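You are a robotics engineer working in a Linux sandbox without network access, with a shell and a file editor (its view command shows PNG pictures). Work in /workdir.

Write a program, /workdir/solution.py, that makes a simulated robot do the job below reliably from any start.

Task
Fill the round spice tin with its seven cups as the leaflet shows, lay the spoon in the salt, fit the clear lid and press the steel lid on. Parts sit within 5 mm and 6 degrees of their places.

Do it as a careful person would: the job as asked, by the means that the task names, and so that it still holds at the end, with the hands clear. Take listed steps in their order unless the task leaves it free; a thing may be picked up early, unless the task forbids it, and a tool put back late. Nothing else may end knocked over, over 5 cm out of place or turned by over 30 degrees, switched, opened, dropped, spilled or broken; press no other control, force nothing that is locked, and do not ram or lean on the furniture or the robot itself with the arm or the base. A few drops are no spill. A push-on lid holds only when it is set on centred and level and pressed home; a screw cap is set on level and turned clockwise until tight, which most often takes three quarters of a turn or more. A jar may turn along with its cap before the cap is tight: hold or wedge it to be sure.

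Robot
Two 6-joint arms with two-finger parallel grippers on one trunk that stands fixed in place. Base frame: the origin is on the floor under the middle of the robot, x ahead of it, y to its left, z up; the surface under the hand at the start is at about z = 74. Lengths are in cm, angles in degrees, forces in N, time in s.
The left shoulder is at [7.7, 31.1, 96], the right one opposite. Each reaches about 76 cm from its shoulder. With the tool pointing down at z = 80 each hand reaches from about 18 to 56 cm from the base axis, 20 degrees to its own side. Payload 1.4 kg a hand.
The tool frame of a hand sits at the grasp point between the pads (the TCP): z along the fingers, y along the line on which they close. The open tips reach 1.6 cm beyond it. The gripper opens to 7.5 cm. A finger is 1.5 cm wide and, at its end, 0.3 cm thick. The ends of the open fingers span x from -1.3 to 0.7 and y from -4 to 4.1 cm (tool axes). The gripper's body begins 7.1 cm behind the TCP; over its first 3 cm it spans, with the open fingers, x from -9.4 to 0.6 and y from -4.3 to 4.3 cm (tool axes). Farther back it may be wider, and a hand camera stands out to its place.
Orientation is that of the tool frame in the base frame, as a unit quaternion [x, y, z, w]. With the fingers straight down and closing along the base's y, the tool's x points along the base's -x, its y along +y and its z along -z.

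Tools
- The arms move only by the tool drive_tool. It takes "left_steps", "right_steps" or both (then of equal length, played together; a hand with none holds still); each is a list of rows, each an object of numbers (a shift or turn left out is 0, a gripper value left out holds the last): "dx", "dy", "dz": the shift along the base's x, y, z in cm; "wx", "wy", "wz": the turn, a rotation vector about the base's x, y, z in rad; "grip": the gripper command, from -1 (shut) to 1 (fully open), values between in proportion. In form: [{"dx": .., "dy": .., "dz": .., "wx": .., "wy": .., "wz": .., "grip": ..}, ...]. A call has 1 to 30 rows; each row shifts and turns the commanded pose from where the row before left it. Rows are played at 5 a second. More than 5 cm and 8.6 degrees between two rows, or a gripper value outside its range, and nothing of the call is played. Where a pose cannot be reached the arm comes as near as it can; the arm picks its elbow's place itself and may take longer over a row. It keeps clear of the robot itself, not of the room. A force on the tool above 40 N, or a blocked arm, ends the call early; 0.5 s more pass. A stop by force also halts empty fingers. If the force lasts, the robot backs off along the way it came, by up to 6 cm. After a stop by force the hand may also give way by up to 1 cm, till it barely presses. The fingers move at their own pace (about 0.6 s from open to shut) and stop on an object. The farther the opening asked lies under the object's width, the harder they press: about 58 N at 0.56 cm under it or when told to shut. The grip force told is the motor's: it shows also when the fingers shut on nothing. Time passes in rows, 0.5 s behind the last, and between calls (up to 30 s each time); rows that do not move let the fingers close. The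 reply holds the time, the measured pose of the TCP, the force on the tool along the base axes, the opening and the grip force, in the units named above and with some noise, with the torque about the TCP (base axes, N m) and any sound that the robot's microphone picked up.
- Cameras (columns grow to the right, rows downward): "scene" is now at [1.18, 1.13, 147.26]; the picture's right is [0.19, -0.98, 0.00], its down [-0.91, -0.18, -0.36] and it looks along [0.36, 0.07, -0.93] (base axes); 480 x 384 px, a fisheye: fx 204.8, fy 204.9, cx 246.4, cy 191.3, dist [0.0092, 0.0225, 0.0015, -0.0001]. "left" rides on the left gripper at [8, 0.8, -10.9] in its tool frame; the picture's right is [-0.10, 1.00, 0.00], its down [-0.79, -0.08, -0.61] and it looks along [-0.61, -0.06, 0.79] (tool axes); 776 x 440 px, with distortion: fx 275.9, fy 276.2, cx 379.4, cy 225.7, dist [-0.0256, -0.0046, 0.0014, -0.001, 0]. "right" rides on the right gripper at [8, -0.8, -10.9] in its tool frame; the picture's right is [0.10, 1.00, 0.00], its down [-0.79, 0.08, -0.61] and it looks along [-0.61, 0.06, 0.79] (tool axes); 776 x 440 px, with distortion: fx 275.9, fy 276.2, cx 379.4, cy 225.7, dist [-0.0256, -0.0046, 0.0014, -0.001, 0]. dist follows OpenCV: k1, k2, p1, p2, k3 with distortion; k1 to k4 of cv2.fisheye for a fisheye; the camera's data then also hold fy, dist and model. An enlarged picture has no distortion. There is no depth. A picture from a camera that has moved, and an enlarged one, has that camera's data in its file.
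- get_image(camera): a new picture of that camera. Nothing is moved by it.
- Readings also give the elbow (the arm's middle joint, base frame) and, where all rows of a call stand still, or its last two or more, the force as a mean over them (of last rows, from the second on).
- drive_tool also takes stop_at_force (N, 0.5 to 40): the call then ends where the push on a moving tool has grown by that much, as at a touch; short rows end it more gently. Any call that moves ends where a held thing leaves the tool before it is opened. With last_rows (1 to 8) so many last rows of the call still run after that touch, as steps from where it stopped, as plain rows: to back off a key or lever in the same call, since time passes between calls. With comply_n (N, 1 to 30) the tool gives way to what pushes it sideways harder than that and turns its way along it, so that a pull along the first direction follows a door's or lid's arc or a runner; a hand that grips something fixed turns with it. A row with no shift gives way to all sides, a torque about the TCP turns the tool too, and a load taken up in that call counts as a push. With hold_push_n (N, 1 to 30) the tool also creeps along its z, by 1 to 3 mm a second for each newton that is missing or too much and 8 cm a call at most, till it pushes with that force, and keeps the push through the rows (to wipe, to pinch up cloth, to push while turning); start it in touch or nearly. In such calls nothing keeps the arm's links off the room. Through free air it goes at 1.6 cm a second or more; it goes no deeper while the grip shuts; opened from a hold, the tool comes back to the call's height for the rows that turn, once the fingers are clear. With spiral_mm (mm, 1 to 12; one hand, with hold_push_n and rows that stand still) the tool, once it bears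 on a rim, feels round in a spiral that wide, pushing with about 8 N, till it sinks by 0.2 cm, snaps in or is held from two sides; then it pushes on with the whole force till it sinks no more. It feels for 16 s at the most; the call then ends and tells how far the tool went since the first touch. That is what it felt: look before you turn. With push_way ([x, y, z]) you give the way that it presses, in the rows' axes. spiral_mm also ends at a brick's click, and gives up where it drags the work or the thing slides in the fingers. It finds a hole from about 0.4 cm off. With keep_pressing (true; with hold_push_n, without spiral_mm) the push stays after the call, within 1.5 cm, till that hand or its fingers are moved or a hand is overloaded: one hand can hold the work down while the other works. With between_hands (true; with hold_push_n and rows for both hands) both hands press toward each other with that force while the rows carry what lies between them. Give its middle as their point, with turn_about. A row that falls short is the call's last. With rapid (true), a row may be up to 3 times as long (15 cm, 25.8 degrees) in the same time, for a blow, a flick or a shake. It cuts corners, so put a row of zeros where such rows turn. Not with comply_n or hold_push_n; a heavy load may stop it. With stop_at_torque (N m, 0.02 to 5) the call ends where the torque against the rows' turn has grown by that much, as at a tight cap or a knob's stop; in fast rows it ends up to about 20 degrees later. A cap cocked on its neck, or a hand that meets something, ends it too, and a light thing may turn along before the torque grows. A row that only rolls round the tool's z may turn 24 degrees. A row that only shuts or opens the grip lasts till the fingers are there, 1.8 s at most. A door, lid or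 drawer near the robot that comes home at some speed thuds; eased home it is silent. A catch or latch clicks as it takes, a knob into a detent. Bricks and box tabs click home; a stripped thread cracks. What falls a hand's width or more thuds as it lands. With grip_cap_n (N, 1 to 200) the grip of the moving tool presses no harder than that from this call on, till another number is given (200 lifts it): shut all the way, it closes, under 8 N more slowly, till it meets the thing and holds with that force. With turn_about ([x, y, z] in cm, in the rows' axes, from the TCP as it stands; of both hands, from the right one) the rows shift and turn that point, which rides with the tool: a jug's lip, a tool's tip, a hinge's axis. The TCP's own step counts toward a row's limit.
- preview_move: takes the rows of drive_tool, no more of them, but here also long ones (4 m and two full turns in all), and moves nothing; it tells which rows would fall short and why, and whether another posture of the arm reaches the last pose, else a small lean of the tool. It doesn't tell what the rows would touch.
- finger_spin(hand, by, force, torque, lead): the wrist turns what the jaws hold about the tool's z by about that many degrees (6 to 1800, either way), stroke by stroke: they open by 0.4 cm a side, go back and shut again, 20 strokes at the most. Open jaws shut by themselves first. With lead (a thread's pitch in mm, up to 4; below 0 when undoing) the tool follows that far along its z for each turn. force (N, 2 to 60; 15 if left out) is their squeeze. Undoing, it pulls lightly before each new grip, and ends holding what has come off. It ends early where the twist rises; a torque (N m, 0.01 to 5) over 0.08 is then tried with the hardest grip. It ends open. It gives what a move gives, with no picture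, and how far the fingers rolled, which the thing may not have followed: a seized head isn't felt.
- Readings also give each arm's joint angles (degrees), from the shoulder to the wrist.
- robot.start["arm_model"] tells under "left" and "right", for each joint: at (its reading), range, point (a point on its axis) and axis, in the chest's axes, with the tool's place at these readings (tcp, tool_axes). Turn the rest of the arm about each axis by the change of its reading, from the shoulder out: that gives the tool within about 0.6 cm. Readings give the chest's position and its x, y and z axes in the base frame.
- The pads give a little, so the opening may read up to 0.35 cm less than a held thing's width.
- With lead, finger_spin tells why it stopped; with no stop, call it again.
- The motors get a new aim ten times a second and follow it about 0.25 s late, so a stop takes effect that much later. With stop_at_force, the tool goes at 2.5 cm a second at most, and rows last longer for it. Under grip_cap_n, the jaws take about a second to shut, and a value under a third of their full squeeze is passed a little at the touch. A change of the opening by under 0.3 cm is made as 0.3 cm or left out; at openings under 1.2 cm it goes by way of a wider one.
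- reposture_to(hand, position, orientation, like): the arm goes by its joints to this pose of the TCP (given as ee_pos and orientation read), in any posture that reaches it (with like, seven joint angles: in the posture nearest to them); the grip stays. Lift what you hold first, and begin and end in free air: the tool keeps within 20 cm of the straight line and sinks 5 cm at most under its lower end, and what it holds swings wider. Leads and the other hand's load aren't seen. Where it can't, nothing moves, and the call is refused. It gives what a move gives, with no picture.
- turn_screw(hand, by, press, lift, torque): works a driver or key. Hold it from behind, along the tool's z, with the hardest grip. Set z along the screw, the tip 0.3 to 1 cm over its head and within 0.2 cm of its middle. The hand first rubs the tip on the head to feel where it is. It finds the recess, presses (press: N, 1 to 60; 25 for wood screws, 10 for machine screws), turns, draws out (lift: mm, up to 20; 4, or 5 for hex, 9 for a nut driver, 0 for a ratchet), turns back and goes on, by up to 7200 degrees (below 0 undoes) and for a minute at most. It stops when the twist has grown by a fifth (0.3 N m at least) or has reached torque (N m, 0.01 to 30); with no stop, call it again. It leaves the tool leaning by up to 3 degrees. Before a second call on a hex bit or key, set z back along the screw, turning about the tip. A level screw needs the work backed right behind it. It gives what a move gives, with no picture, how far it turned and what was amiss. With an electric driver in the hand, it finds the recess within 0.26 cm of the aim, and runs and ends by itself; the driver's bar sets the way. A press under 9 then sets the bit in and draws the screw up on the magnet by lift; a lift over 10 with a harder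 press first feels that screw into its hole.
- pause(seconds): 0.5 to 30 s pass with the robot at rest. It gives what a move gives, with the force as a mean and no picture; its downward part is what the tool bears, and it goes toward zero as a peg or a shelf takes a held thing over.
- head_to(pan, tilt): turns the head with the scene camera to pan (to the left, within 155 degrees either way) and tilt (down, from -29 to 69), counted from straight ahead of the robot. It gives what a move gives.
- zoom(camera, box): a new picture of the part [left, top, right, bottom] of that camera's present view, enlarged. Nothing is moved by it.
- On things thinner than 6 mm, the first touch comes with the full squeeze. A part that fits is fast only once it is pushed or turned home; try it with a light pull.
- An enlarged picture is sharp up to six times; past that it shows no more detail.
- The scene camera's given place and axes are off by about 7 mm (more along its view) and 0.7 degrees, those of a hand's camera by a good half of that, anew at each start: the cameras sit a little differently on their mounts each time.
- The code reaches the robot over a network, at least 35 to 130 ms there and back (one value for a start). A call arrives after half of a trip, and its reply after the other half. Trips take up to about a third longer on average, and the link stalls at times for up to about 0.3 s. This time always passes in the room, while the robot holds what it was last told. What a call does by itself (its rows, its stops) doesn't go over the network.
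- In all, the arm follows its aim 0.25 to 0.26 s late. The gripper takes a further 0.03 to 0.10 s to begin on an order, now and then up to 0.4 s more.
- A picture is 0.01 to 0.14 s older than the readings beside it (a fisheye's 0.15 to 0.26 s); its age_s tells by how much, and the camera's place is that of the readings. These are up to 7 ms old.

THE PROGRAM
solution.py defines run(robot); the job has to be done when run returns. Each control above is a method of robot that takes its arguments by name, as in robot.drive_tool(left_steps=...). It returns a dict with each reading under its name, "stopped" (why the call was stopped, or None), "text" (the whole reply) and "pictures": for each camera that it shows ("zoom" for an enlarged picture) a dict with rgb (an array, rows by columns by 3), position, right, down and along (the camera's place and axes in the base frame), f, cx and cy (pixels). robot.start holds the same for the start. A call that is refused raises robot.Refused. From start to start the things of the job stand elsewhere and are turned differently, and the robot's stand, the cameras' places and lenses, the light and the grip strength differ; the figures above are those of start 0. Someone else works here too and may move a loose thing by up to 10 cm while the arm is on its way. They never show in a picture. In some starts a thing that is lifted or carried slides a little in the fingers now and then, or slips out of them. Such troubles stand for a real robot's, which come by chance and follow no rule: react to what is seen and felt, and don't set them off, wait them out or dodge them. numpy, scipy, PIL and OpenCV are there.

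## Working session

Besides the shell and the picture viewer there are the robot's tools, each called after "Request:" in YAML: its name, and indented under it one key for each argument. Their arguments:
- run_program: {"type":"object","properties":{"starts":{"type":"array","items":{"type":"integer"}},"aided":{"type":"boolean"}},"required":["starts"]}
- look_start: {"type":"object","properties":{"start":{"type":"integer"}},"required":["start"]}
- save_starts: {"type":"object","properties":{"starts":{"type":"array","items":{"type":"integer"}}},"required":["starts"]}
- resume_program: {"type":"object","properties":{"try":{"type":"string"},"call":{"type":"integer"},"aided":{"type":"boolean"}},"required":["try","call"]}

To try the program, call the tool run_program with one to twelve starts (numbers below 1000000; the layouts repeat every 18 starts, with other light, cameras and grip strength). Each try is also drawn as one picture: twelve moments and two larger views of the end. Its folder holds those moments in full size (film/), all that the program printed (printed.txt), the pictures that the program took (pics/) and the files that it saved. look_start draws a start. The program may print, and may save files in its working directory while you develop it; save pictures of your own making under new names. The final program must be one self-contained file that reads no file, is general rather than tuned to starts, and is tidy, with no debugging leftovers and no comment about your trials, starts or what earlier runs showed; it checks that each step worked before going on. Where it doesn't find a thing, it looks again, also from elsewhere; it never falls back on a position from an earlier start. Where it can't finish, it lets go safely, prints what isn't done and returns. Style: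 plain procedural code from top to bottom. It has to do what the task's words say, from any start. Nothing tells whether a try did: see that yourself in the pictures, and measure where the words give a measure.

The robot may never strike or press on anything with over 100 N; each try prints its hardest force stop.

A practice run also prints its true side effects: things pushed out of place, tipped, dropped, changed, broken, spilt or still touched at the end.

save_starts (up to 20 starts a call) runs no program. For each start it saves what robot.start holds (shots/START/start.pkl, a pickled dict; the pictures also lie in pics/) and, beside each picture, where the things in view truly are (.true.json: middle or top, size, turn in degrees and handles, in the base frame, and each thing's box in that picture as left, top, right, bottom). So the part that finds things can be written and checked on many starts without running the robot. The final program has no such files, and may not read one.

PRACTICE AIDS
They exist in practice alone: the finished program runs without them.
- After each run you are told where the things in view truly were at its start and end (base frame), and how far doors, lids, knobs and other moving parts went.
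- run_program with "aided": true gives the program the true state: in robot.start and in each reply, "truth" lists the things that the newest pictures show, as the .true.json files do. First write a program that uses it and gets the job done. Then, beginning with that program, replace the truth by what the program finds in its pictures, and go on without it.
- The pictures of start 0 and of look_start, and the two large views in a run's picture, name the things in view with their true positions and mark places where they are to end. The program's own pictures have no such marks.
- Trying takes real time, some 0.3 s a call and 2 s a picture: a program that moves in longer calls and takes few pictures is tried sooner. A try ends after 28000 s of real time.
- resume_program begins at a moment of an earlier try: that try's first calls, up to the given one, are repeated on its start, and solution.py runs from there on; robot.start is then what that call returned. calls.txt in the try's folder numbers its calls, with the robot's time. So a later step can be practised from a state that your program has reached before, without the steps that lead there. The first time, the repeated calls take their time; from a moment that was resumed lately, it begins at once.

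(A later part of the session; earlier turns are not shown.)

Request:
run_program:
  starts: [90086,90087,90088,90089,90090,90091,90092,90093,90094,90095,90096,90102]

```text
start 90086: the program ran to its end; ended at 1104 s after 896 calls; force stops 0; side effects: none; picture: runs/065_start90086/film.png
truly, at the start (base frame, cm): round spice tin middle [48.5, -12.0, 77.4], turned -90.0 degrees; salt cup middle [45.0, 7.5, 76.8], turned -90.0 degrees; turmeric cup middle [44.0, 14.9, 76.8], turned -15.0 degrees; chilli cup middle [64.4, 12.3, 76.0], turned 76.0 degrees; fennel cup middle [54.0, 7.5, 76.8], turned -90.0 degrees; mustard cup middle [38.4, 31.2, 76.7], turned 94.0 degrees; coriander cup middle [48.0, 27.4, 76.8], turned -22.0 degrees; cumin cup middle [61.2, 26.1, 76.4], turned -12.0 degrees; little spice spoon middle [34.7, 0.2, 74.4], turned -91.0 degrees; clear inner lid middle [38.6, -61.5, 75.5], turned -74.0 degrees; spice tin lid middle [36.8, -36.4, 76.1], turned 37.0 degrees; grey drying mat middle [46.9, -44.2, 74.2], turned -90.0 degrees; square beech board middle [45.0, 16.5, 74.4], turned -90.0 degrees
truly, at the end (base frame, cm): round spice tin middle [48.5, -12.0, 77.4], turned -90.0 degrees; salt cup middle [48.6, -12.0, 76.3], turned -110.0 degrees; turmeric cup middle [54.3, -12.0, 76.3], turned -78.0 degrees; fennel cup middle [45.6, -6.9, 76.3], turned -30.0 degrees; mustard cup middle [42.8, -12.1, 76.3], turned 88.0 degrees; little spice spoon middle [48.7, -12.2, 76.9], turned -89.0 degrees; spice tin lid middle [48.5, -12.0, 81.4], turned 67.0 degrees; grey drying mat middle [46.9, -44.2, 74.2], turned -90.0 degrees
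Done.

start 90087: the program ran to its end; ended at 1583 s after 1176 calls; force stops 0; side effects: none; picture: runs/065_start90087/film.png
truly, at the start (base frame, cm): round spice tin middle [50.5, -8.3, 77.4], turned -94.0 degrees; salt cup middle [46.1, 10.5, 76.8], turned 111.0 degrees; turmeric cup middle [44.2, 24.3, 76.8], turned -60.0 degrees; chilli cup middle [59.0, 30.5, 76.8], turned -90.0 degrees; fennel cup middle [59.0, 12.5, 76.8], turned -90.0 degrees; mustard cup middle [38.3, 33.8, 76.8], turned 51.0 degrees; coriander cup middle [50.6, 34.2, 76.8], turned 77.0 degrees; cumin cup middle [67.2, 21.3, 76.0], turned 179.0 degrees; little spice spoon middle [35.6, 11.6, 74.8], turned -64.0 degrees; clear inner lid middle [50.3, -55.6, 75.5], turned -148.0 degrees; spice tin lid middle [56.3, -30.9, 76.1], turned 88.0 degrees; grey drying mat middle [51.2, -39.2, 74.2], turned -92.0 degrees
truly, at the end (base frame, cm): round spice tin middle [50.5, -8.3, 77.4], turned -94.0 degrees; salt cup middle [50.5, -8.4, 76.3], turned 88.0 degrees; turmeric cup middle [56.2, -8.2, 76.3], turned -79.0 degrees; chilli cup middle [53.3, -3.3, 76.3], turned -117.0 degrees; fennel cup middle [47.7, -3.0, 76.3], turned -36.0 degrees; mustard cup middle [44.9, -8.3, 76.3], turned 47.0 degrees; coriander cup middle [47.8, -13.2, 76.3], turned 102.0 degrees; little spice spoon middle [50.6, -8.3, 76.9], turned -90.0 degrees; clear inner lid middle [50.5, -8.3, 79.3], turned -89.0 degrees; spice tin lid middle [50.5, -8.3, 81.4], turned 118.0 degrees
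Done.

start 90088: the program ran to its end; ended at 991 s after 797 calls; force stops 0; side effects: none; picture: runs/065_start90088/film.png
truly, at the start (base frame, cm): round spice tin middle [43.5, -2.0, 77.4], turned -90.0 degrees; salt cup middle [40.0, 17.5, 76.8], turned -90.0 degrees; turmeric cup middle [31.0, 26.5, 76.8], turned -90.0 degrees; chilli cup middle [58.2, 33.4, 76.0], turned -98.0 degrees; fennel cup middle [49.0, 17.5, 76.8], turned -90.0 degrees; mustard cup middle [52.0, 42.1, 76.5], turned 122.0 degrees; coriander cup middle [41.5, 25.6, 76.8], turned 87.0 degrees; cumin cup middle [56.7, 24.4, 76.0], turned -158.0 degrees; little spice spoon middle [34.1, 14.2, 75.2], turned 75.0 degrees; clear inner lid middle [34.2, -47.6, 75.5], turned 66.0 degrees; spice tin lid middle [44.5, -24.3, 76.1], turned 88.0 degrees; grey drying mat middle [39.4, -32.6, 74.2], turned -92.0 degrees; square beech board middle [40.0, 26.5, 74.4], turned -90.0 degrees
truly, at the end (base frame, cm): round spice tin middle [43.5, -2.0, 77.4], turned -90.0 degrees; salt cup middle [43.5, -2.0, 76.3], turned -105.0 degrees; turmeric cup middle [49.4, -1.9, 76.3], turned -161.0 degrees; chilli cup middle [46.4, 3.0, 76.3], turned -55.0 degrees; fennel cup middle [40.5, 2.8, 76.3], turned -134.0 degrees; mustard cup middle [37.8, -2.3, 76.3], turned 101.0 degrees; coriander cup middle [40.7, -7.0, 76.3], turned -34.0 degrees; little spice spoon middle [43.5, -2.0, 76.9], turned -90.0 degrees; spice tin lid middle [43.5, -2.0, 81.4], turned 118.0 degrees; grey drying mat middle [39.4, -32.6, 74.2], turned -92.0 degrees; square beech board middle [40.0, 26.5, 74.4], turned -90.0 degrees
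Done.

start 90089: the program ran to its end; ended at 1206 s after 951 calls; force stops 0; side effects: none; picture: runs/065_start90089/film.png
truly, at the start (base frame, cm): round spice tin middle [48.5, -17.0, 77.4], turned -90.0 degrees; salt cup middle [45.1, 5.3, 76.8], turned -92.0 degrees; turmeric cup middle [36.0, 19.9, 76.8], turned -125.0 degrees; chilli cup middle [62.3, 12.6, 76.0], turned -126.0 degrees; fennel cup middle [54.1, 5.1, 76.8], turned -92.0 degrees; mustard cup middle [38.8, 28.2, 76.8], turned -53.0 degrees; coriander cup middle [46.2, 15.5, 76.8], turned -70.0 degrees; cumin cup middle [54.3, 14.1, 76.8], turned -92.0 degrees; little spice spoon middle [31.3, 2.4, 75.2], turned -124.0 degrees; clear inner lid middle [43.5, -64.2, 75.5], turned 134.0 degrees; spice tin lid middle [46.0, -37.8, 76.1], turned 175.0 degrees; square beech board middle [45.3, 14.3, 74.4], turned -92.0 degrees; grey drying mat middle [47.7, -46.8, 74.2], turned -88.0 degrees
truly, at the end (base frame, cm): round spice tin middle [48.5, -17.0, 77.4], turned -90.0 degrees; salt cup middle [48.6, -17.1, 76.3], turned -122.0 degrees; turmeric cup middle [54.2, -17.1, 76.3], turned 160.0 degrees; fennel cup middle [45.8, -12.0, 76.3], turned -30.0 degrees; mustard cup middle [42.8, -16.8, 76.3], turned -123.0 degrees; coriander cup middle [45.6, -21.8, 76.3], turned -74.0 degrees; cumin cup middle [51.4, -22.2, 76.3], turned 69.0 degrees; little spice spoon middle [48.7, -17.2, 76.9], turned -92.0 degrees; spice tin lid middle [48.5, -17.0, 81.4], turned -160.0 degrees; grey drying mat middle [47.7, -46.8, 74.2], turned -88.0 degrees
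A move was cut short: stopped in row 3 (left hand): the held thing left the tool; the commanded pose is now the measured one
Done.

start 90090: the program ran to its end; ended at 632 s after 523 calls; force stops 0; side effects: turmeric cup is still touched; picture: runs/065_start90090/film.png
truly, at the start (base frame, cm): round spice tin middle [43.5, -12.0, 77.4], turned -90.0 degrees; salt cup middle [27.2, 22.9, 76.8], turned -97.0 degrees; turmeric cup middle [37.8, 16.3, 76.8], turned 177.0 degrees; chilli cup middle [59.4, 26.2, 76.0], turned -12.0 degrees; fennel cup middle [49.0, 7.5, 76.8], turned -90.0 degrees; mustard cup middle [27.6, 31.8, 76.5], turned 11.0 degrees; coriander cup middle [49.8, 27.8, 76.8], turned -106.0 degrees; cumin cup middle [51.0, 17.7, 76.8], turned 158.0 degrees; little spice spoon middle [27.7, 3.9, 75.2], turned 149.0 degrees; clear inner lid middle [34.7, -56.6, 75.5], turned 24.0 degrees; spice tin lid middle [46.3, -33.1, 76.1], turned 89.0 degrees; square beech board middle [40.0, 16.5, 74.4], turned -90.0 degrees; grey drying mat middle [41.5, -41.5, 74.2], turned -91.0 degrees; spice tin leaflet middle [72.5, -15.3, 87.3], turned -88.0 degrees
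truly, at the end (base frame, cm): round spice tin middle [43.5, -12.0, 77.4], turned -90.0 degrees; salt cup middle [43.1, -12.1, 76.3], turned -52.0 degrees; turmeric cup middle [13.2, -49.4, 94.9], turned 39.0 degrees; chilli cup middle [46.5, -7.0, 76.3], turned -39.0 degrees; fennel cup middle [40.7, -6.9, 76.3], turned -8.0 degrees; mustard cup middle [27.6, 31.9, 76.5], turned 11.0 degrees; coriander cup middle [49.8, 27.8, 76.8], turned -106.0 degrees; cumin cup middle [51.0, 17.7, 76.8], turned 158.0 degrees; little spice spoon middle [27.7, 3.9, 75.2], turned 149.0 degrees; clear inner lid middle [34.7, -56.6, 75.5], turned 24.0 degrees; spice tin lid middle [46.3, -33.1, 76.1], turned 89.0 degrees; grey drying mat middle [41.5, -41.5, 74.2], turned -91.0 degrees
A move was cut short: stopped in row 5 (right hand): the held thing left the tool; the commanded pose is now the measured one
Not done: the cups in the tin, the spoon in the salt, the clear lid fitted, the steel lid pressed on

start 90091: the program ran to its end; ended at 1268 s after 1015 calls; force stops 0; side effects: none; picture: runs/065_start90091/film.png
truly, at the start (base frame, cm): round spice tin middle [49.1, -12.8, 77.4], turned -84.0 degrees; salt cup middle [34.3, 18.3, 76.5], turned -48.0 degrees; turmeric cup middle [47.7, 31.9, 76.5], turned 2.0 degrees; chilli cup middle [66.3, 16.6, 76.4], turned -93.0 degrees; fennel cup middle [59.0, 7.5, 76.8], turned -90.0 degrees; mustard cup middle [57.6, 28.3, 76.8], turned -31.0 degrees; coriander cup middle [50.7, 19.7, 76.8], turned 88.0 degrees; cumin cup middle [59.0, 16.5, 76.8], turned -90.0 degrees; little spice spoon middle [40.2, 5.7, 75.2], turned -105.0 degrees; clear inner lid middle [47.0, -58.9, 75.5], turned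 -140.0 degrees; spice tin lid middle [53.7, -33.9, 76.1], turned -179.0 degrees; grey drying mat middle [52.9, -44.2, 74.2], turned -92.0 degrees
truly, at the end (base frame, cm): round spice tin middle [49.1, -12.8, 77.4], turned -84.0 degrees; salt cup middle [49.2, -12.9, 76.3], turned -88.0 degrees; turmeric cup middle [54.9, -12.9, 76.3], turned -77.0 degrees; fennel cup middle [46.5, -7.8, 76.3], turned -166.0 degrees; coriander cup middle [46.3, -17.7, 76.3], turned 130.0 degrees; cumin cup middle [52.0, -17.8, 76.3], turned 162.0 degrees; little spice spoon middle [49.3, -13.0, 76.9], turned -91.0 degrees; spice tin lid middle [49.1, -12.8, 81.4], turned -139.0 degrees; grey drying mat middle [52.9, -44.2, 74.2], turned -92.0 degrees
Done.

start 90092: the program ran to its end; ended at 1160 s after 927 calls; force stops 0; side effects: none; picture: runs/065_start90092/film.png
truly, at the start (base frame, cm): round spice tin middle [53.5, -2.0, 77.4], turned -90.0 degrees; salt cup middle [50.0, 17.5, 76.8], turned -90.0 degrees; turmeric cup middle [41.0, 26.5, 76.8], turned -90.0 degrees; chilli cup middle [59.0, 35.5, 76.8], turned -90.0 degrees; fennel cup middle [59.0, 17.5, 76.8], turned -90.0 degrees; mustard cup middle [52.9, 43.3, 76.0], turned -12.0 degrees; coriander cup middle [41.3, 40.3, 76.8], turned -9.0 degrees; cumin cup middle [63.4, 27.3, 76.8], turned -18.0 degrees; little spice spoon middle [39.7, 12.4, 75.0], turned 157.0 degrees; clear inner lid middle [39.8, -49.3, 75.5], turned 8.0 degrees; spice tin lid middle [54.7, -24.9, 76.1], turned 91.0 degrees; square beech board middle [50.0, 26.5, 74.4], turned -90.0 degrees; grey drying mat middle [50.1, -33.4, 74.2], turned -89.0 degrees
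truly, at the end (base frame, cm): round spice tin middle [53.5, -2.0, 77.4], turned -90.0 degrees; salt cup middle [53.7, -2.0, 76.3], turned -110.0 degrees; turmeric cup middle [59.4, -2.2, 76.3], turned -138.0 degrees; chilli cup middle [56.4, 2.7, 76.3], turned -139.0 degrees; fennel cup middle [50.5, 3.0, 76.3], turned -134.0 degrees; mustard cup middle [47.6, -2.0, 76.3], turned -28.0 degrees; coriander cup middle [50.6, -6.8, 76.3], turned -48.0 degrees; cumin cup middle [56.4, -7.0, 76.3], turned -75.0 degrees; little spice spoon middle [53.9, -1.9, 76.9], turned -90.0 degrees; clear inner lid middle [53.6, -1.9, 79.3], turned 64.0 degrees; spice tin lid middle [53.5, -2.0, 81.4], turned 114.0 degrees
A move was cut short: stopped in row 3 (right hand): the held thing left the tool; the commanded pose is now the measured one
Done.

start 90093: the program ran to its end; ended at 993 s after 790 calls; force stops 0; side effects: none; picture: runs/065_start90093/film.png
truly, at the start (base frame, cm): round spice tin middle [43.5, -2.0, 77.4], turned -90.0 degrees; salt cup middle [40.0, 17.5, 76.8], turned -90.0 degrees; turmeric cup middle [29.5, 27.7, 76.8], turned 2.0 degrees; chilli cup middle [58.4, 36.9, 76.0], turned -141.0 degrees; fennel cup middle [49.0, 17.5, 76.8], turned -90.0 degrees; mustard cup middle [37.0, 41.7, 76.5], turned 172.0 degrees; coriander cup middle [27.7, 42.9, 76.4], turned -69.0 degrees; cumin cup middle [58.4, 24.2, 76.0], turned 138.0 degrees; little spice spoon middle [34.4, 17.5, 75.2], turned -90.0 degrees; clear inner lid middle [37.0, -46.0, 75.5], turned 67.0 degrees; spice tin lid middle [42.9, -24.3, 76.1], turned 86.0 degrees; square beech board middle [40.0, 26.5, 74.4], turned -90.0 degrees; grey drying mat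 middle [37.6, -32.5, 74.2], turned -94.0 degrees
truly, at the end (base frame, cm): round spice tin middle [43.5, -2.0, 77.4], turned -90.0 degrees; salt cup middle [43.6, -2.2, 76.3], turned -106.0 degrees; turmeric cup middle [49.3, -2.0, 76.3], turned -77.0 degrees; chilli cup middle [46.5, 2.9, 76.3], turned -86.0 degrees; fennel cup middle [40.6, 3.0, 76.3], turned -137.0 degrees; mustard cup middle [37.9, -2.1, 76.3], turned 155.0 degrees; coriander cup middle [40.8, -6.9, 76.3], turned -49.0 degrees; cumin cup middle [46.5, -7.1, 76.3], turned 68.0 degrees; little spice spoon middle [43.6, -2.2, 76.9], turned -90.0 degrees; clear inner lid middle [43.6, -1.9, 79.3], turned 148.0 degrees; spice tin lid middle [43.5, -2.0, 81.4], turned 111.0 degrees; grey drying mat middle [37.6, -32.5, 74.2], turned -94.0 degrees; square beech board middle [40.0, 26.5, 74.4], turned -90.0 degrees
Done.

start 90094: the program ran to its end; ended at 1171 s after 967 calls; force stops 0; side effects: none; picture: runs/065_start90094/film.png
truly, at the start (base frame, cm): round spice tin middle [43.5, -7.0, 77.4], turned -90.0 degrees; salt cup middle [25.2, 21.7, 76.6], turned 74.0 degrees; turmeric cup middle [49.9, 37.2, 76.5], turned -21.0 degrees; chilli cup middle [56.2, 28.6, 76.4], turned -114.0 degrees; fennel cup middle [49.0, 12.5, 76.8], turned -90.0 degrees; mustard cup middle [30.2, 32.1, 76.8], turned -147.0 degrees; coriander cup middle [38.8, 21.2, 76.8], turned 44.0 degrees; cumin cup middle [57.4, 14.9, 76.0], turned -79.0 degrees; little spice spoon middle [30.2, 6.4, 75.0], turned -117.0 degrees; clear inner lid middle [30.8, -51.6, 75.5], turned 17.0 degrees; spice tin lid middle [44.8, -28.9, 76.1], turned 94.0 degrees; grey drying mat middle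 [40.7, -37.8, 74.2], turned -86.0 degrees; square beech board middle [40.0, 21.5, 74.4], turned -90.0 degrees; spice tin leaflet middle [73.7, -8.1, 87.3], turned -90.0 degrees
truly, at the end (base frame, cm): round spice tin middle [43.5, -7.0, 77.4], turned -90.0 degrees; salt cup middle [43.5, -7.1, 76.3], turned -31.0 degrees; turmeric cup middle [49.3, -7.0, 76.3], turned -50.0 degrees; fennel cup middle [40.6, -2.2, 76.3], turned -125.0 degrees; mustard cup middle [37.8, -7.2, 76.3], turned -106.0 degrees; coriander cup middle [40.7, -12.0, 76.3], turned -11.0 degrees; cumin cup middle [46.6, -12.0, 76.3], turned -143.0 degrees; little spice spoon middle [43.6, -7.2, 76.9], turned -90.0 degrees; spice tin lid middle [43.5, -7.0, 81.4], turned 125.0 degrees; grey drying mat middle [40.7, -37.8, 74.2], turned -86.0 degrees
A move was cut short: stopped in row 2 (right hand): the held thing left the tool; the commanded pose is now the measured one
Done.

start 90095: the program ran to its end; ended at 1393 s after 1066 calls; force stops 0; side effects: none; picture: runs/065_start90095/film.png
truly, at the start (base frame, cm): round spice tin middle [51.3, -13.2, 77.4], turned -85.0 degrees; salt cup middle [39.3, 0.8, 76.5], turned 168.0 degrees; turmeric cup middle [38.3, 19.4, 76.8], turned 0.0 degrees; chilli cup middle [65.0, 26.8, 76.6], turned -36.0 degrees; fennel cup middle [59.0, 7.5, 76.8], turned -90.0 degrees; mustard cup middle [39.8, 29.1, 76.8], turned 52.0 degrees; coriander cup middle [49.7, 20.9, 76.8], turned 39.0 degrees; cumin cup middle [66.2, 16.0, 76.4], turned 127.0 degrees; little spice spoon middle [50.5, 9.7, 75.2], turned -30.0 degrees; clear inner lid middle [52.4, -57.7, 75.5], turned -178.0 degrees; spice tin lid middle [57.1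, -37.8, 76.1], turned 81.0 degrees; grey drying mat middle [51.0, -45.4, 74.2], turned -99.0 degrees; square beech board middle [50.0, 16.5, 74.4], turned -90.0 degrees
truly, at the end (base frame, cm): round spice tin middle [51.4, -13.2, 77.4], turned -85.0 degrees; salt cup middle [51.4, -13.3, 76.3], turned 142.0 degrees; turmeric cup middle [57.2, -13.4, 76.3], turned -70.0 degrees; chilli cup middle [54.4, -8.2, 76.3], turned -64.0 degrees; mustard cup middle [45.7, -13.2, 76.3], turned -3.0 degrees; little spice spoon middle [51.5, -13.4, 76.9], turned -90.0 degrees; clear inner lid middle [51.5, -13.3, 79.3], turned -162.0 degrees; spice tin lid middle [51.4, -13.2, 81.4], turned 111.0 degrees; grey drying mat middle [51.0, -45.4, 74.2], turned -99.0 degrees
Done.

start 90096: the program ran to its end; ended at 1363 s after 990 calls; force stops 0; side effects: none; picture: runs/065_start90096/film.png
truly, at the start (base frame, cm): round spice tin middle [51.7, -24.2, 77.4], turned -88.0 degrees; salt cup middle [50.0, -2.5, 76.8], turned -90.0 degrees; turmeric cup middle [41.0, 6.5, 76.8], turned -90.0 degrees; chilli cup middle [68.3, 16.8, 76.0], turned -66.0 degrees; fennel cup middle [59.0, -2.5, 76.8], turned -90.0 degrees; mustard cup middle [58.5, 4.7, 76.8], turned -100.0 degrees; coriander cup middle [51.9, 12.9, 76.8], turned -103.0 degrees; cumin cup middle [68.9, 7.4, 76.0], turned 161.0 degrees; little spice spoon middle [44.4, -8.1, 74.7], turned -1.0 degrees; clear inner lid middle [50.5, -69.1, 75.5], turned 147.0 degrees; spice tin lid middle [56.0, -46.8, 76.1], turned 178.0 degrees; square beech board middle [50.0, 6.5, 74.4], turned -90.0 degrees
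truly, at the end (base frame, cm): round spice tin middle [51.7, -24.2, 77.4], turned -88.0 degrees; salt cup middle [51.7, -24.1, 76.3], turned -117.0 degrees; turmeric cup middle [57.5, -24.2, 76.3], turned -151.0 degrees; fennel cup middle [48.9, -19.2, 76.3], turned -25.0 degrees; mustard cup middle [46.1, -24.2, 76.3], turned -146.0 degrees; coriander cup middle [48.9, -29.1, 76.3], turned -43.0 degrees; little spice spoon middle [51.7, -24.1, 76.9], turned -91.0 degrees; spice tin lid middle [51.7, -24.2, 81.4], turned -157.0 degrees
Done.

start 90102: the program ran to its end; ended at 1253 s after 910 calls; force stops 0; side effects: none; picture: runs/065_start90102/film.png
truly, at the start (base frame, cm): round spice tin middle [37.9, -24.8, 77.4], turned -89.0 degrees; salt cup middle [35.0, -2.5, 76.8], turned -90.0 degrees; turmeric cup middle [27.9, 5.0, 76.8], turned 104.0 degrees; chilli cup middle [44.0, 15.5, 76.8], turned -90.0 degrees; fennel cup middle [44.0, -2.5, 76.8], turned -90.0 degrees; mustard cup middle [27.4, 16.0, 76.8], turned -94.0 degrees; coriander cup middle [35.9, 22.4, 76.4], turned -13.0 degrees; cumin cup middle [48.7, 7.0, 76.8], turned -34.0 degrees; little spice spoon middle [21.7, -8.1, 74.5], turned 162.0 degrees; clear inner lid middle [36.4, -68.9, 75.5], turned -113.0 degrees; spice tin lid middle [42.0, -46.5, 76.1], turned 90.0 degrees; square beech board middle [35.0, 6.5, 74.4], turned -90.0 degrees; grey drying mat middle [37.2, -55.0, 74.2], turned -90.0 degrees; spice tin leaflet middle [69.3, -25.3, 87.3], turned -83.0 degrees
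truly, at the end (base frame, cm): round spice tin middle [37.9, -24.8, 77.4], turned -89.0 degrees; salt cup middle [38.0, -24.8, 76.3], turned -125.0 degrees; turmeric cup middle [43.7, -25.0, 76.3], turned 19.0 degrees; chilli cup middle [41.0, -19.8, 76.3], turned -84.0 degrees; fennel cup middle [34.9, -19.9, 76.3], turned -25.0 degrees; mustard cup middle [32.2, -24.8, 76.3], turned -160.0 degrees; coriander cup middle [35.0, -29.8, 76.3], turned -45.0 degrees; cumin cup middle [40.7, -29.9, 76.3], turned -144.0 degrees; little spice spoon middle [38.1, -24.9, 76.9], turned -90.0 degrees; clear inner lid middle [38.0, -24.9, 79.3], turned -149.0 degrees; spice tin lid middle [37.9, -24.8, 81.4], turned 125.0 degrees; grey drying mat middle [37.2, -55.0, 74.2], turned -90.0 degrees
Done.
```

```bash
cd /workdir; grep -H "STOPPED\|FALLBACK\|TIN AGAIN\|SURVEY FAILED\|Traceback\|HELD UP" runs/065*/log.txt | cut -c6-230; for d in runs/065*; do echo $d $(grep -c "====" $d/log.txt) $(tail -1 $d/printed.txt); done
```

```text
065_start90089/log.txt: 765.4 v121 STOPPED stopped in row 3 (left hand): the held thing left the tool; the commanded pose is now the measured one [2.8, 0.4, -0.4] [39.04 28.17 84.96] 
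065_start90090/log.txt: 451.6 v79  STOPPED stopped in row 5 (right hand): the held thing left the tool; the commanded pose is now the measured one [-0.1, -0.1, -1.9] [38.76 10.96 87.29] 
065_start90090/log.txt: 619.1 v104 SURVEY FAILED
065_start90090/log.txt: 619.1 v105 SURVEY FAILED
065_start90090/log.txt: 619.1 v106 SURVEY FAILED
065_start90091/log.txt:1228.3 v198 HELD UP 1.08
065_start90092/log.txt:1048.9 v175 STOPPED stopped in row 3 (right hand): the held thing left the tool; the commanded pose is now the measured one [0.1, 0.1, 0.5] [ 54.5  -25.03  82.12] 
065_start90094/log.txt:  70.2 v8   STOPPED stopped in row 2 (right hand): the held thing left the tool; the commanded pose is now the measured one [0.0, 1.2, 1.3] [25.37 22.64 81.57] 
runs/065_start90086 14 Done.
runs/065_start90087 19 Done.
runs/065_start90088 11 Done.
runs/065_start90089 16 Done.
runs/065_start90090 8 Not done: the cups in the tin, the spoon in the salt, the clear lid fitted, the steel lid pressed on
runs/065_start90091 16 Done.
runs/065_start90092 14 Done.
runs/065_start90093 12 Done.
runs/065_start90094 14 Done.
runs/065_start90095 17 Done.
runs/065_start90096 16 Done.
runs/065_start90102 14 Done.
```

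```bash
cd /workdir && awk '$1>395' runs/065_start90090/log.txt | grep -v "standing" | cut -c1-200 | head -170
```

```text
 395.8 v72    creep [-0.11 -0.17 -0.23] [-0.4  0.3 -1.6]
 396.8 v72    creep [-0.17 -0.02 -0.13] [-0.2  0.5 -1.2]
 398.0 v72    creep [-0.1  -0.03 -0.09] [-1.2  0.  -0.7]
 399.2 v72    creep [-0.04 -0.04 -0.1 ] [ 0.6  0.2 -0.7]
 400.4 v72    creep [-0.05  0.01 -0.15] [ 0.9 -0.9 -1.5]
 410.9 v72  gap 7.50 7.51 0.10 [0.6, 1.4, -0.1]
 410.9 v73  cups [0.11 0.14 0.13 0.13 0.04 0.14 0.11] [5 4 0 2 1 6 3] [0.64 0.75 0.7  0.72 0.91 0.86 0.87] [ 0.02 -0.03  0.  ]
 410.9 v73  SURVEY [ 43.45 -12.98  80.8 ] 0.79 sal [-0.04 -0.11] 0.64 fen [0.03 0.08] 0.82 chi [ 0.11 -0.01] 0.70
 410.9 v73  ==== turmeric cup right pitch 35 yaw 0 w 5.4 [-0.07  0.    0.86] room 0.38 [37.66 15.16 78.8 ] 55 -> [ 49.18 -12.98  78.6 ] -15 TIN
 425.0 v74  fingers right [ 0.03  0.03 -0.04] [0.44]
 425.0 v75     fix [ 0.71 -0.78 -0.64] [-5.15 -4.35  0.  ] cover 1.00
 427.4 v75  gap 7.50 7.51 0.10 [0.1, 0.5, 0.5]
 427.4 v75     reach 0.01 50.29
 427.4 v75  go 0 [ 0.04 -0.06  0.  ] 0.55
 428.6 v75    creep [0.03 0.07 0.05] [-2.2 -2.8 -0.6]
 429.8 v75    creep [ 0.11 -0.18 -0.21] [-0.1 -1.2  0.7]
 431.0 v75    creep [0.09 0.08 0.08] [-0.4  0.9  1.1]
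 431.0 v76     fix [ 0.02  0.03 -0.18] [ 0.11  0.04 -0.  ] cover 1.00
 431.0 v76     reach 0.01 50.18
 431.0 v76  stage 3.50 0.13 est [37.65 15.11 82.01]
 431.0 v76  go 0 [0.01 0.05 0.  ] 0.05
 432.3 v76    creep [ 0.18 -0.01  0.05] [0.8 0.1 1.1]
 433.3 v76    creep [ 0.08 -0.04  0.11] [3.7 4.3 0.5]
 433.3 v77     fix [ 0.06 -0.11 -0.01] [-0.02  0.07 -0.  ] cover 1.00
 433.3 v77     reach 0.01 50.00
 433.3 v77  stage 1.60 0.18 est [37.81 15.07 80.24]
 435.6 v77  go 2 [0.03 0.1  0.14] 0.12
 435.6 v78     fix [ 0.01  0.03 -0.03] [ 0.04 -0.12  0.  ] cover 1.00
 435.6 v78     reach 0.01 49.91
 435.6 v78  stage 1.60 0.08 est [37.68 15.12 80.22]
 437.1 v78    creep [ 0.09 -0.03 -0.08] [-1.1 -0.3  0.4]
 438.1 v78    creep [ 0.01 -0.02  0.05] [-0.7 -0.5  0.6]
 439.1 v78    creep [ 0.03  0.04 -0.01] [-3.6 -4.   0.9]
 442.1 v78  gap 0 5.34 16.10 [0.7, 1.0, 0.5]
 443.3 v78    creep [0.04 0.24 0.39] [-4.9 -5.1 -0.7]
 444.4 v78    creep [ 0.18  0.04 -0.01] [-0.1  0.1 -1.5]
 445.4 v78    creep [ 0.06 -0.04 -0.11] [-1.2 -0.6 -2.1]
 446.6 v78    creep [-0.03  0.04 -0.07] [ 0.6  0.  -2. ]
 447.8 v78    creep [ 0.07 -0.09 -0.07] [ 0.6 -0.6 -2.5]
 449.0 v78    creep [-0.06 -0.05 -0.07] [-0.4 -1.  -1.5]
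 449.0 v79     held [-0.1   0.   -0.16] [-0.1  -0.14  0.  ] cover 0.96 5.34
 451.6 v79  STOPPED stopped in row 5 (right hand): the held thing left the tool; the commanded pose is now the measured one [-0.1, -0.1, -1.9] [38.76 10.96 87.29] 
 453.6 v79  gap 5.85 5.86 0.00 [-0.9, -0.5, 0.3]
 465.4 v79  gap 7.50 7.48 0.20 [0.2, -1.2, -1.3]
 465.4 v80  cups [0.11 0.15 0.13 0.13 0.04 0.14 0.1 ] [5 4 0 2 1 6 3] [0.64 0.75 0.7  0.7  0.9  0.84 0.86] [ 0.02 -0.03 -0.01]
 465.4 v80  SURVEY [ 43.43 -12.97  80.8 ] 0.78 sal [-0.06 -0.12] 0.65 fen [0.03 0.07] 0.82 chi [0.09 0.01] 0.70
 465.4 v80  ==== turmeric cup right pitch 35 yaw 0 w 5.4 [-0.07  0.    0.86] room 0.38 [38.17 14.14 78.8 ] 55 -> [ 49.16 -12.97  78.6 ] -15 TIN
 479.7 v81     fix [ 0.65 -0.77 -0.57] [-5.18 -4.22  0.  ] cover 1.00
 481.6 v81  gap 7.50 7.48 0.10 [0.2, -0.8, 0.3]
 481.6 v81     reach 0.01 53.27
 481.6 v81  go 0 [0.21 0.17 0.  ] 0.50
 482.8 v81    creep [-0.01 -0.    0.07] [ 1.9  2.5 -0.5]
 484.0 v81    creep [ 0.18 -0.11 -0.05] [-0.3 -1.3  1.4]
 485.2 v81    creep [ 0.07 -0.08  0.06] [-0.2 -0.3  1.2]
 485.2 v82     fix [ 0.02  0.06 -0.16] [ 0.14 -0.11  0.  ] cover 1.00
 485.2 v82     reach 0.01 52.97
 485.2 v82  stage 3.50 0.18 est [38.22 14.28 82.02]
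 485.2 v82  go 0 [-0.05 -0.13  0.  ] 0.14
 486.5 v82    creep [ 0.18 -0.11  0.02] [-0.6  0.2  1. ]
 487.5 v82    creep [ 0.05 -0.03  0.17] [-0.4  0.7  0.7]
 487.5 v83     fix [ 0.06 -0.06 -0.04] [0.01 0.09 0.  ] cover 1.00
 487.5 v83     reach 0.01 52.98
 487.5 v83  stage 1.60 0.10 est [38.2  14.15 80.16]
 488.8 v83    creep [0.18 0.   0.24] [-0.2 -0.7  0. ]
 489.8 v83    creep [0.   0.02 0.25] [-0.2  0.3  0.7]
 492.9 v83  gap 0 5.34 16.30 [0.2, 0.8, 0.4]
 494.0 v83    creep [0.16 0.1  0.39] [-3.7 -4.8 -1.2]
 495.0 v83    creep [-0.09  0.12  0.  ] [ 0.3  0.2 -1.4]
 496.0 v83    creep [ 0.04 -0.12 -0.03] [ 0.1 -1.4 -1.3]
 497.2 v83    creep [0.03 0.05 0.01] [ 0.1 -1.  -2.2]
 498.5 v83    creep [ 0.02 -0.03 -0.13] [ 0.1 -1.8 -2.3]
 499.7 v83    creep [-0.19 -0.01 -0.2 ] [-0.7  0.5 -1.3]
 499.7 v84     held [-0.26 -0.   -0.2 ] [ 0.07 -0.11  0.  ] cover 0.98 5.34
 503.3 v85     fix [ 0.2  -0.61  0.69] [-6.2  -1.36  2.51] cover 0.74
 503.3 v86     held [-0.01 -0.    0.01] [-0.04 -0.05  0.  ] cover 0.93 5.34
 503.3 v86  room now 0.25 short 0.45 -15.00
 503.3 v86     reach 0.01 70.17
 506.8 v86  go 2 [-0.14  0.07 -0.15] 0.16
 508.2 v86    creep [0.21 0.03 0.04] [-0.4 -0.3  0.2]
 509.4 v86    creep [ 0.08 -0.01 -0.02] [-2.6 -2.8 -1.3]
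 509.4 v87     fix [-0.21 -0.02 -0.06] [ 0.85  0.77 -0.1 ] cover 0.75
 509.4 v88     held [ 0. -0.  0.] [ 0.03  0.05 -0.  ] cover 0.89 5.34
 509.4 v88     reach 0.01 68.92
 509.4 v88  stage 7.40 0.22 est [ 48.99 -13.11  85.55]
 511.0 v88  go 1 [-0.02 -0.07 -0.09] 0.08
 511.0 v89     fix [-0.   -0.05  0.04] [-0.06 -0.12 -0.15] cover 0.75
 511.0 v90     held [-0. -0. -0.] [ 0.   -0.02 -0.  ] cover 0.92 5.34
 511.0 v90     reach 0.01 69.09
 511.0 v90  stage 7.40 0.07 est [ 49.22 -12.97  85.81]
 511.0 v90  go 0 [-0.06 -0.01  0.  ] 0.06
 512.8 v90    creep [-0.05  0.03 -0.05] [ 0.4 -0.3 -0.3]
 514.0 v90    creep [0.06 0.04 0.11] [0.7 1.  0. ]
 514.0 v91     fix [ 0.02  0.1  -0.03] [-0.16  0.23  0.08] cover 0.76
 514.0 v92     held [ 0. -0. -0.] [0. 0. 0.] cover 0.92 5.34
 514.0 v92     reach 0.01 69.12
 514.0 v92  stage 4.70 0.11 est [ 49.19 -12.9   82.83]
 514.0 v92  go 0 [-0.03 -0.07  0.  ] 0.08
 515.9 v92    creep [ 0.09 -0.    0.21] [-0.8  0.5 -0.7]
 516.9 v92    creep [ 0.03 -0.03  0.06] [-0.7  0.   1.4]
 517.9 v92    creep [0.09 0.03 0.17] [0.9 0.6 0. ]
 517.9 v93     fix [-0.04  0.08 -0.03] [-0.15  0.1  -0.07] cover 0.72
 517.9 v93     reach 0.01 69.30
 517.9 v93  stage 1.70 0.12 est [ 49.08 -12.92  79.81]
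 519.2 v93    creep [0.19 0.01 0.18] [-0.3 -0.1 -0.5]
 520.2 v93    creep [-0.13  0.07  0.06] [ 1.   1.1 -1.2]
 521.2 v93    creep [-0.   -0.03  0.03] [-0.4 -0.4  0.3]
 521.2 v93     reach 0.01 69.30
 521.2 v93  stage 0.45 0.03 est [ 49.17 -12.95  78.72]
 521.2 v93  down [ 0.    0.03 -0.03] est [ 49.17 -12.95  78.72]
 523.0 v93  gap 5.85 5.83 0.10 [-0.7, -1.2, 0.1]
 524.2 v93    creep [-0.11 -0.05 -0.13] [ 0.9  0.6 -0.9]
 525.2 v93    creep [-0.16 -0.05 -0.16] [ 0.3 -0.2 -1. ]
 526.3 v93    creep [-0.01 -0.02 -0.12] [ 0.9  1.1 -1.5]
 527.5 v93    creep [-0.03  0.   -0.11] [ 0.3  0.6 -0.6]
 528.7 v93    creep [ 0.06  0.01 -0.08] [ 0.8 -0.7 -0.5]
 529.9 v93    creep [-0.16 -0.08 -0.11] [-0.1 -0.5 -1.6]
 531.1 v93    creep [-0.09  0.07 -0.11] [ 0.1  0.4 -1. ]
 541.1 v93  gap 7.50 7.51 0.00 [1.1, -2.1, 1.0]
 541.1 v94  cups [0.11 0.14 0.12 0.08 0.04 0.14 0.11] [5 4 0 2 1 6 3] [0.63 0.74 0.94 0.83 0.89 0.87 0.86] [ 0.03 -0.02  0.01]
 541.1 v94  SURVEY [ 43.21 -13.02  80.8 ] 0.73 sal [ 0.07 -0.04] 0.65 fen [0.15 0.14] 0.81 chi [0.23 0.05] 0.92 tur [ 0.32 -0.15] 0.78
 541.1 v94  ==== turmeric cup right pitch 30 yaw 0 w 4.0 [0.08 0.   0.99] room 0.60 [ 49.26 -13.17  78.3 ] 0 -> [ 48.94 -13.02  78.3 ] 0 TIN
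 553.1 v95     fix [ 0.01 -0.7   0.37] [-5.54 -1.46  1.56] cover 0.76
 557.9 v95  gap 2.95 2.90 0.10 [-0.3, -0.5, -0.7]
 557.9 v95     reach 0.01 74.10
 559.6 v95  go 1 [ 0.12 -0.1  -0.06] 0.16
 560.9 v95    creep [-0.14 -0.11 -0.14] [-0.1 -0.5  0.9]
 562.1 v95    creep [-0.01  0.06  0.32] [ 0.6 -0.5  0.6]
 563.3 v95    creep [0.21 0.02 0.35] [-0.6 -0.6  1.5]
 564.5 v95    creep [0.08 0.03 0.21] [-0.5  0.1  0.7]
 564.5 v96     fix [-0.05  0.17 -0.05] [-0.24  1.1   0.58] cover 0.78
 564.5 v96     reach 0.01 72.54
 564.5 v96  stage 4.40 0.26 est [ 49.19 -12.96  82.31]
 565.8 v96  go 1 [-0.06  0.    0.07] 0.06
 565.8 v97     fix [-0.01  0.01 -0.04] [-0.08  0.06  0.04] cover 0.78
 565.8 v97     reach 0.01 72.44
 565.8 v97  stage 4.40 0.07 est [ 49.29 -13.16  82.57]
 565.8 v97  go 0 [-0.04 -0.01  0.  ] 0.04
 567.3 v97    creep [ 0.05 -0.   -0.08] [-0.7  0.4  1.4]
 568.5 v97    creep [-0.03  0.07  0.17] [-6.6 -2.2  2.1]
 569.8 v97    creep [ 0.08 -0.01  0.28] [ 0.2 -2.   1.4]
 569.8 v98     fix [ 0.06 -0.21  0.01] [ 0.18 -0.26 -0.2 ] cover 0.75
 569.8 v98     reach 0.01 72.92
 569.8 v98  stage 1.70 0.22 est [ 49.29 -13.36  79.74]
 572.1 v98  go 2 [0.01 0.08 0.05] 0.08
 572.1 v99     fix [-0.05  0.12 -0.01] [-0.01  0.17  0.05] cover 0.74
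 572.1 v99     reach 0.01 72.73
 572.1 v99  stage 1.70 0.06 est [ 49.24 -13.13  79.9 ]
 573.7 v99    creep [0.12 0.06 0.04] [-0.8  0.1  0.2]
 574.7 v99    creep [ 0.07 -0.01  0.04] [-1.7 -0.2  0.1]
 575.7 v99    creep [-0.01 -0.07  0.06] [-2.  -0.1  0.8]
 577.5 v99  gap 3.95 3.89 0.10 [0.8, 0.5, 0.9]
 577.5 v100    fix [-0.02  0.03  0.01] [ 0.01 -0.11  0.28] cover 0.74
 577.5 v100    reach 0.01 72.14
 577.5 v100 stage 0 0.40 est [ 49.34 -13.05  78.33]
 582.8 v100 go 4 [-0.07 -0.08 -0.06] 0.11
 582.8 v101    fix [ 0.09 -0.13  0.02] [ 0.07 -0.12 -0.24] cover 0.72
 582.8 v101    reach 0.01 72.19
 582.8 v101 stage 0 0.20 est [ 49.13 -13.09  78.38]
 587.1 v101 go 4 [-0.03  0.   -0.06] 0.04
 587.1 v102    fix [ 0.04 -0.08  0.01] [-0.09  0.09  0.01] cover 0.72
 587.1 v102    reach 0.01 72.04
 587.1 v102 stage 0 0.14 est [ 49.06 -13.1   78.37]
 592.6 v102 go 4 [-0.09  0.05 -0.03] 0.10
 592.6 v103    fix [-0.01  0.01  0.01] [-0.12 -0.12 -0.08] cover 0.73
 592.6 v103    reach 0.01 72.11
 592.6 v103 stage 0 0.13 est [ 49.06 -13.08  78.36]
 593.9 v103 go 1 [-0.04 -0.02 -0.05] 0.04
 596.3 v103 gap 2.95 2.73 0.00 [-0.9, -0.8, 1.4]
 597.6 v103   creep [0.13 0.07 0.42] [ 1.1 -0.7 -0.6]
 598.6 v103   creep [0.53 0.17 0.41] [ 0.1  0.1 -1. ]
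```

```bash
cd /workdir && cat src/60_cups.py src/22_things.py
```

```text
# ---------------------------------------------------------------- the cups

CUP_HOLDS = [new_hold("cup", hand, 2 * CUP_R, pitch, grip_point(pitch, inset, 0.9))
             for hand in HANDS for pitch in range(0, 65, 5) for inset in (0.25, 0.6, 0.95)]
SLIDE_HOLDS = [new_hold("cup", hand, SPREAD, pitch, grip_point(pitch, 0.8 - pitch / 57, 0.7))
               for hand in HANDS for pitch in range(10, 60, 5)]


def place_of(w, name):
    """Where the middle of a cup's rim belongs."""
    middle = w["tin"]["centre"] - (TIN_H - TIN_FLOOR - CUP_H) * UP
    return middle + RING_R * heading(RING[name]) if name in RING else middle


def roomiest_near(w, place):
    """The place, shifted a little away from a cup that stands too near it."""
    options = place + np.array([[x, y, 0] for x in np.linspace(-0.2, 0.2, 21) for y in np.linspace(-0.2, 0.2, 21)])
    gaps = [TIN_R - TIN_WALL - CUP_R - np.linalg.norm(level(options - w["tin"]["centre"]), axis=1)]
    gaps += [np.linalg.norm(level(options - cup["centre"]), axis=1) - 2 * CUP_R for cup in w["cups"].values()]
    return options[np.argmax(np.minimum(np.min(gaps, 0), 0.25) - 0.5 * np.linalg.norm(options - place, axis=1))]


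def cup_station(w, centre, rot=np.eye(3)):
    return new_station(centre, any_heading(rot), 0.45 if in_tin(w, centre) else OPEN - 2 * CUP_R)


def move_cup(w, name):
    """Take a cup to its place, or to a spot from which another grip can take it there."""
    cup = w["cups"].pop(name)
    place, stops = roomiest_near(w, place_of(w, name)), free_stops(w, CUP_R, CUP_H, 2)
    end = dict(cup_station(w, place + 0.3 * UP), place=place)
    if rate(w, CUP_HOLDS, end)["room"].max() < 0.18:
        end["centre"] = place + 1.1 * UP
    move = plan_move(w, CUP_HOLDS, cup_station(w, cup["centre"], cup["rot"]), end, stops)
    show_move(w, name + " cup", move)  #DBG
    w["cups"][name] = cup
    taken = take(w, move, cup, 20)
    del w["cups"][name]
    if taken:
        deliver(w, move, stops, set_in_tin, ((7.4, 0.15), (4.7, 0.1), (1.7, 0.1)))
    else:
        let_go(w, w[move["hold"]["hand"]], move["start"])


def slide_cup(w, name):
    """Slide a cup in the tin the last few millimetres, with the fingertips spread just inside its rim
    and, if the spoon lies in it, to either side of that."""
    cup, turns = w["cups"].pop(name), any_heading(np.eye(3))
    if w["spoon"] and apart(w["spoon"]["centre"], cup["centre"]) < CUP_R:
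        turns = turns[np.abs(turns[:, :, 0] @ w["spoon"]["rot"][:, 0]) > 0.92]
    start = rate(w, SLIDE_HOLDS, new_station(cup["centre"], turns, 0))
    move = best_move(SLIDE_HOLDS, dict(start, spare=-1.0), dict(start, centre=place_of(w, name)))
    show_move(w, name + " cup", move)  #DBG
    arm, w["cups"][name] = w[move["hold"]["hand"]], cup
    w["slides"][name] += 1
    reached = reach_for(w, move, cup)
    del w["cups"][name]
    if reached:
        set_gap(w, arm, SPREAD)
        truth(w)  #DBG
        settle(w, arm, move["end"], 0, 0.06, lambda height: locate_nearby(w, arm, tin_and_cups(w, arm)))
        set_gap(w, arm, SPREAD - 1.0)
    let_go(w, arm, start)


def stands_within(w, name, distance):
    cup = w["cups"][name]
    return tilt_of(cup) < 6 and apart(cup["centre"], place_of(w, name)) < distance


def first_astray(w):
    """The first cup that isn't in its place. The more often one was slid, the less closely it must stand."""
    dbg("SURVEY", w["tin"]["centre"], "%.2f" % w["tin"]["cover"], *["%s %s %.2f" % (n[:3], (c["centre"] - place_of(w, n))[:2], c.get("cover", 0)) for n, c in w["cups"].items() if in_tin(w, c["centre"])])  #DBG
    limits = {name: min(0.28 + 0.04 * count, 0.45) for name, count in w["slides"].items()}
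    return next((name for name in CUPS if not stands_within(w, name, limits[name])), None)


def fill_tin(w):
    """Put the cups in, in the leaflet's order, looking over all of them after each move."""
    moves = dict.fromkeys(CUPS, 0)
    survey(w, lambda w, plan: find_cups(w, plan) and find_spoon(w, plan))
    while len(w["cups"]) == len(CUPS):
        name = first_astray(w)
        if not name:
            return True
        moves[name] += 1
        if moves[name] > 8:
            break
        if stands_within(w, name, 2.0):
            slide_cup(w, name)
        else:
            move_cup(w, name)
        survey(w, find_cups)
    return False


# ---------------------------------------------------------------- things
# A thing is a dict with its "outline", its "centre" (the middle of its top) and its turn "rot".

def polygon(corners, spacing):
    corners = np.array(corners, float)
    return np.concatenate([line(a, b, int(size(b - a) / spacing) + 1) for a, b in zip(corners, corners[1:])])


def new_kind(outline, least, least_held=0, slides=None, turns=(1, 1, 0), seen_from=None):
    """least, least_held: the share of the outline that a picture must bear out. slides: how far the
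    thing may move in the fingers, along and about its axes. turns: how well a turn about each axis
    shows. seen_from: gives the outline for a camera's place, where it depends on that."""
    return {"outline": outline, "least": least, "least_held": least_held, "slides": np.array(slides),
            "turns": np.array(turns), "seen_from": seen_from, "pivot": ZERO}


HANDLE = polygon([[BOWL_R, -HANDLE_HALF, 0], [HANDLE_END, -HANDLE_HALF, 0],
                  [HANDLE_END, HANDLE_HALF, 0], [BOWL_R, HANDLE_HALF, 0]], 0.1)
FOOT = polygon([[HANDLE_END, y * HANDLE_HALF, z * SPOON_H] for y, z in ((-1, 0), (-1, -1), (1, -1), (1, 0))], 0.12)
BOWL = np.concatenate([ring(z * UP, UP, r, 0, 40) for r, z in ((BOWL_R + 0.01, 0), (0.91, -0.62), (0.56, -SPOON_H))])
DISC, BEVEL, SKIRT = ring(ZERO, UP, 8.74, 0, 130), ring(-0.33 * UP, UP, 9.06, 0, 130), ring(-1.33 * UP, UP, 9.06, 0, 70)


def spoon_from(eye):
    """The spoon's top and, from near by, as much of the bowl's silhouette and the foot as its handle lets show."""
    if size(eye) > 40:
        return np.r_[ring(ZERO, UP, BOWL_R - 0.04, 0.1, 28), HANDLE]
    bowl = BOWL[:, 0]
    flat = (bowl - eye) @ np.transpose(basis(unit(eye))) / ((eye - bowl) @ unit(eye))[:, None]
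    hull = bowl[cv2.convexHull(np.float32(flat), returnPoints=False)[:, 0]]
    below = np.r_[polygon(np.r_[hull, hull[:1]], 0.15), FOOT]
    x, y, z = below[:, 0].T
    share = z / np.minimum(z - eye[2], -0.1)
    x, y = x + share * (eye[0] - x), y + share * (eye[1] - y)
    covered = (z > -0.05) | (x > 0) & (x < HANDLE_END) & (np.abs(y) < HANDLE_HALF + 0.05)
    return np.r_[ring(ZERO, UP, BOWL_R - 0.04, 0.1, 64), HANDLE, below[~covered]]


def steel_lid_from(eye):
    """The lid's top, and its bevel and skirt where they face the camera."""
    return np.concatenate([DISC] + [edge[dot(unit(level(edge[:, 0])) + slope * UP, eye - edge[:, 0]) >= 0]
                                    for edge, slope in ((BEVEL, 0.6), (SKIRT, -0.2))])


KINDS = {
    "cup": new_kind(ring(ZERO, UP, CUP_R - CUP_WALL / 2, CUP_WALL, 60), 0.55, 0.7, (0.8, 0.2, 0.8, 5, 14, 0)),
    "tin": new_kind(ring(ZERO, UP, TIN_R - TIN_WALL / 2, TIN_WALL, 150), 0.33),
    "clear lid": new_kind(ring(ZERO, UP, 8.22, 0.46, 120), 0.5, 0.5, (0.8, 0.4, 0.8, 5, 10, 0)),
    "steel lid": new_kind(np.r_[DISC, BEVEL, SKIRT], 0.5, 0.5, (0.8, 0.4, 0.8, 5, 10, 0), seen_from=steel_lid_from),
    "board": new_kind(polygon(BOARD_HALF * np.sqrt(2) * heading(np.arange(45, 406, 90)), 1.4), 0.3),
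    "spoon": new_kind(np.r_[BOWL, HANDLE, FOOT], 0.42, 0.5, (0.9, 0.2, 0.6, 10, 12, 0), (0.4, 0.4, 1), spoon_from)}


def new_thing(kind, centre, rot=np.eye(3)):
    return dict(KINDS[kind], centre=np.array(centre, float), rot=rot)


def outline_of(thing):
    return moved(thing["outline"], thing["rot"], thing["centre"])


def tilt_of(thing):
    return angle(thing["rot"][:, 2], UP)


def around(thing, limits):
    """Points that a picture must hold to show a thing anywhere within these limits."""
    points = thing["outline"][::3, 0]
    reach = np.add(limits[:3], 0.4 + np.abs(points).max() * np.radians(limits[5]))
    corners = reach * [[x, y, z] for x in (-1, 1) for y in (-1, 1) for z in (-0.7, 0.7)]
    return thing["centre"] + (points[:, None] + corners).reshape(-1, 3) @ thing["rot"].T


def fit_thing(view, thing, limits, hidden=None):
    """The thing as the picture shows it, within limits along its own axes and about its pivot.
    hidden tells which points to leave out."""
    view, pivot = cropped(view, around(thing, limits)), thing["pivot"]
    eye = (view["eye"] - thing["centre"]) @ thing["rot"]
    outline = thing["seen_from"](eye) if thing["seen_from"] else thing["outline"]
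    if hidden:
        outline = outline[~hidden(thing["centre"] + outline[:, 0] @ thing["rot"].T)]
    view.update(eye=eye - pivot, axes=view["axes"] @ thing["rot"])
    rot, shift, cover = fit_outline(view, moved(outline, np.eye(3), -pivot), limits)
    return dict(thing, centre=thing["centre"] + thing["rot"] @ (pivot + shift - rot @ pivot), rot=thing["rot"] @ rot,
                cover=cover)
```

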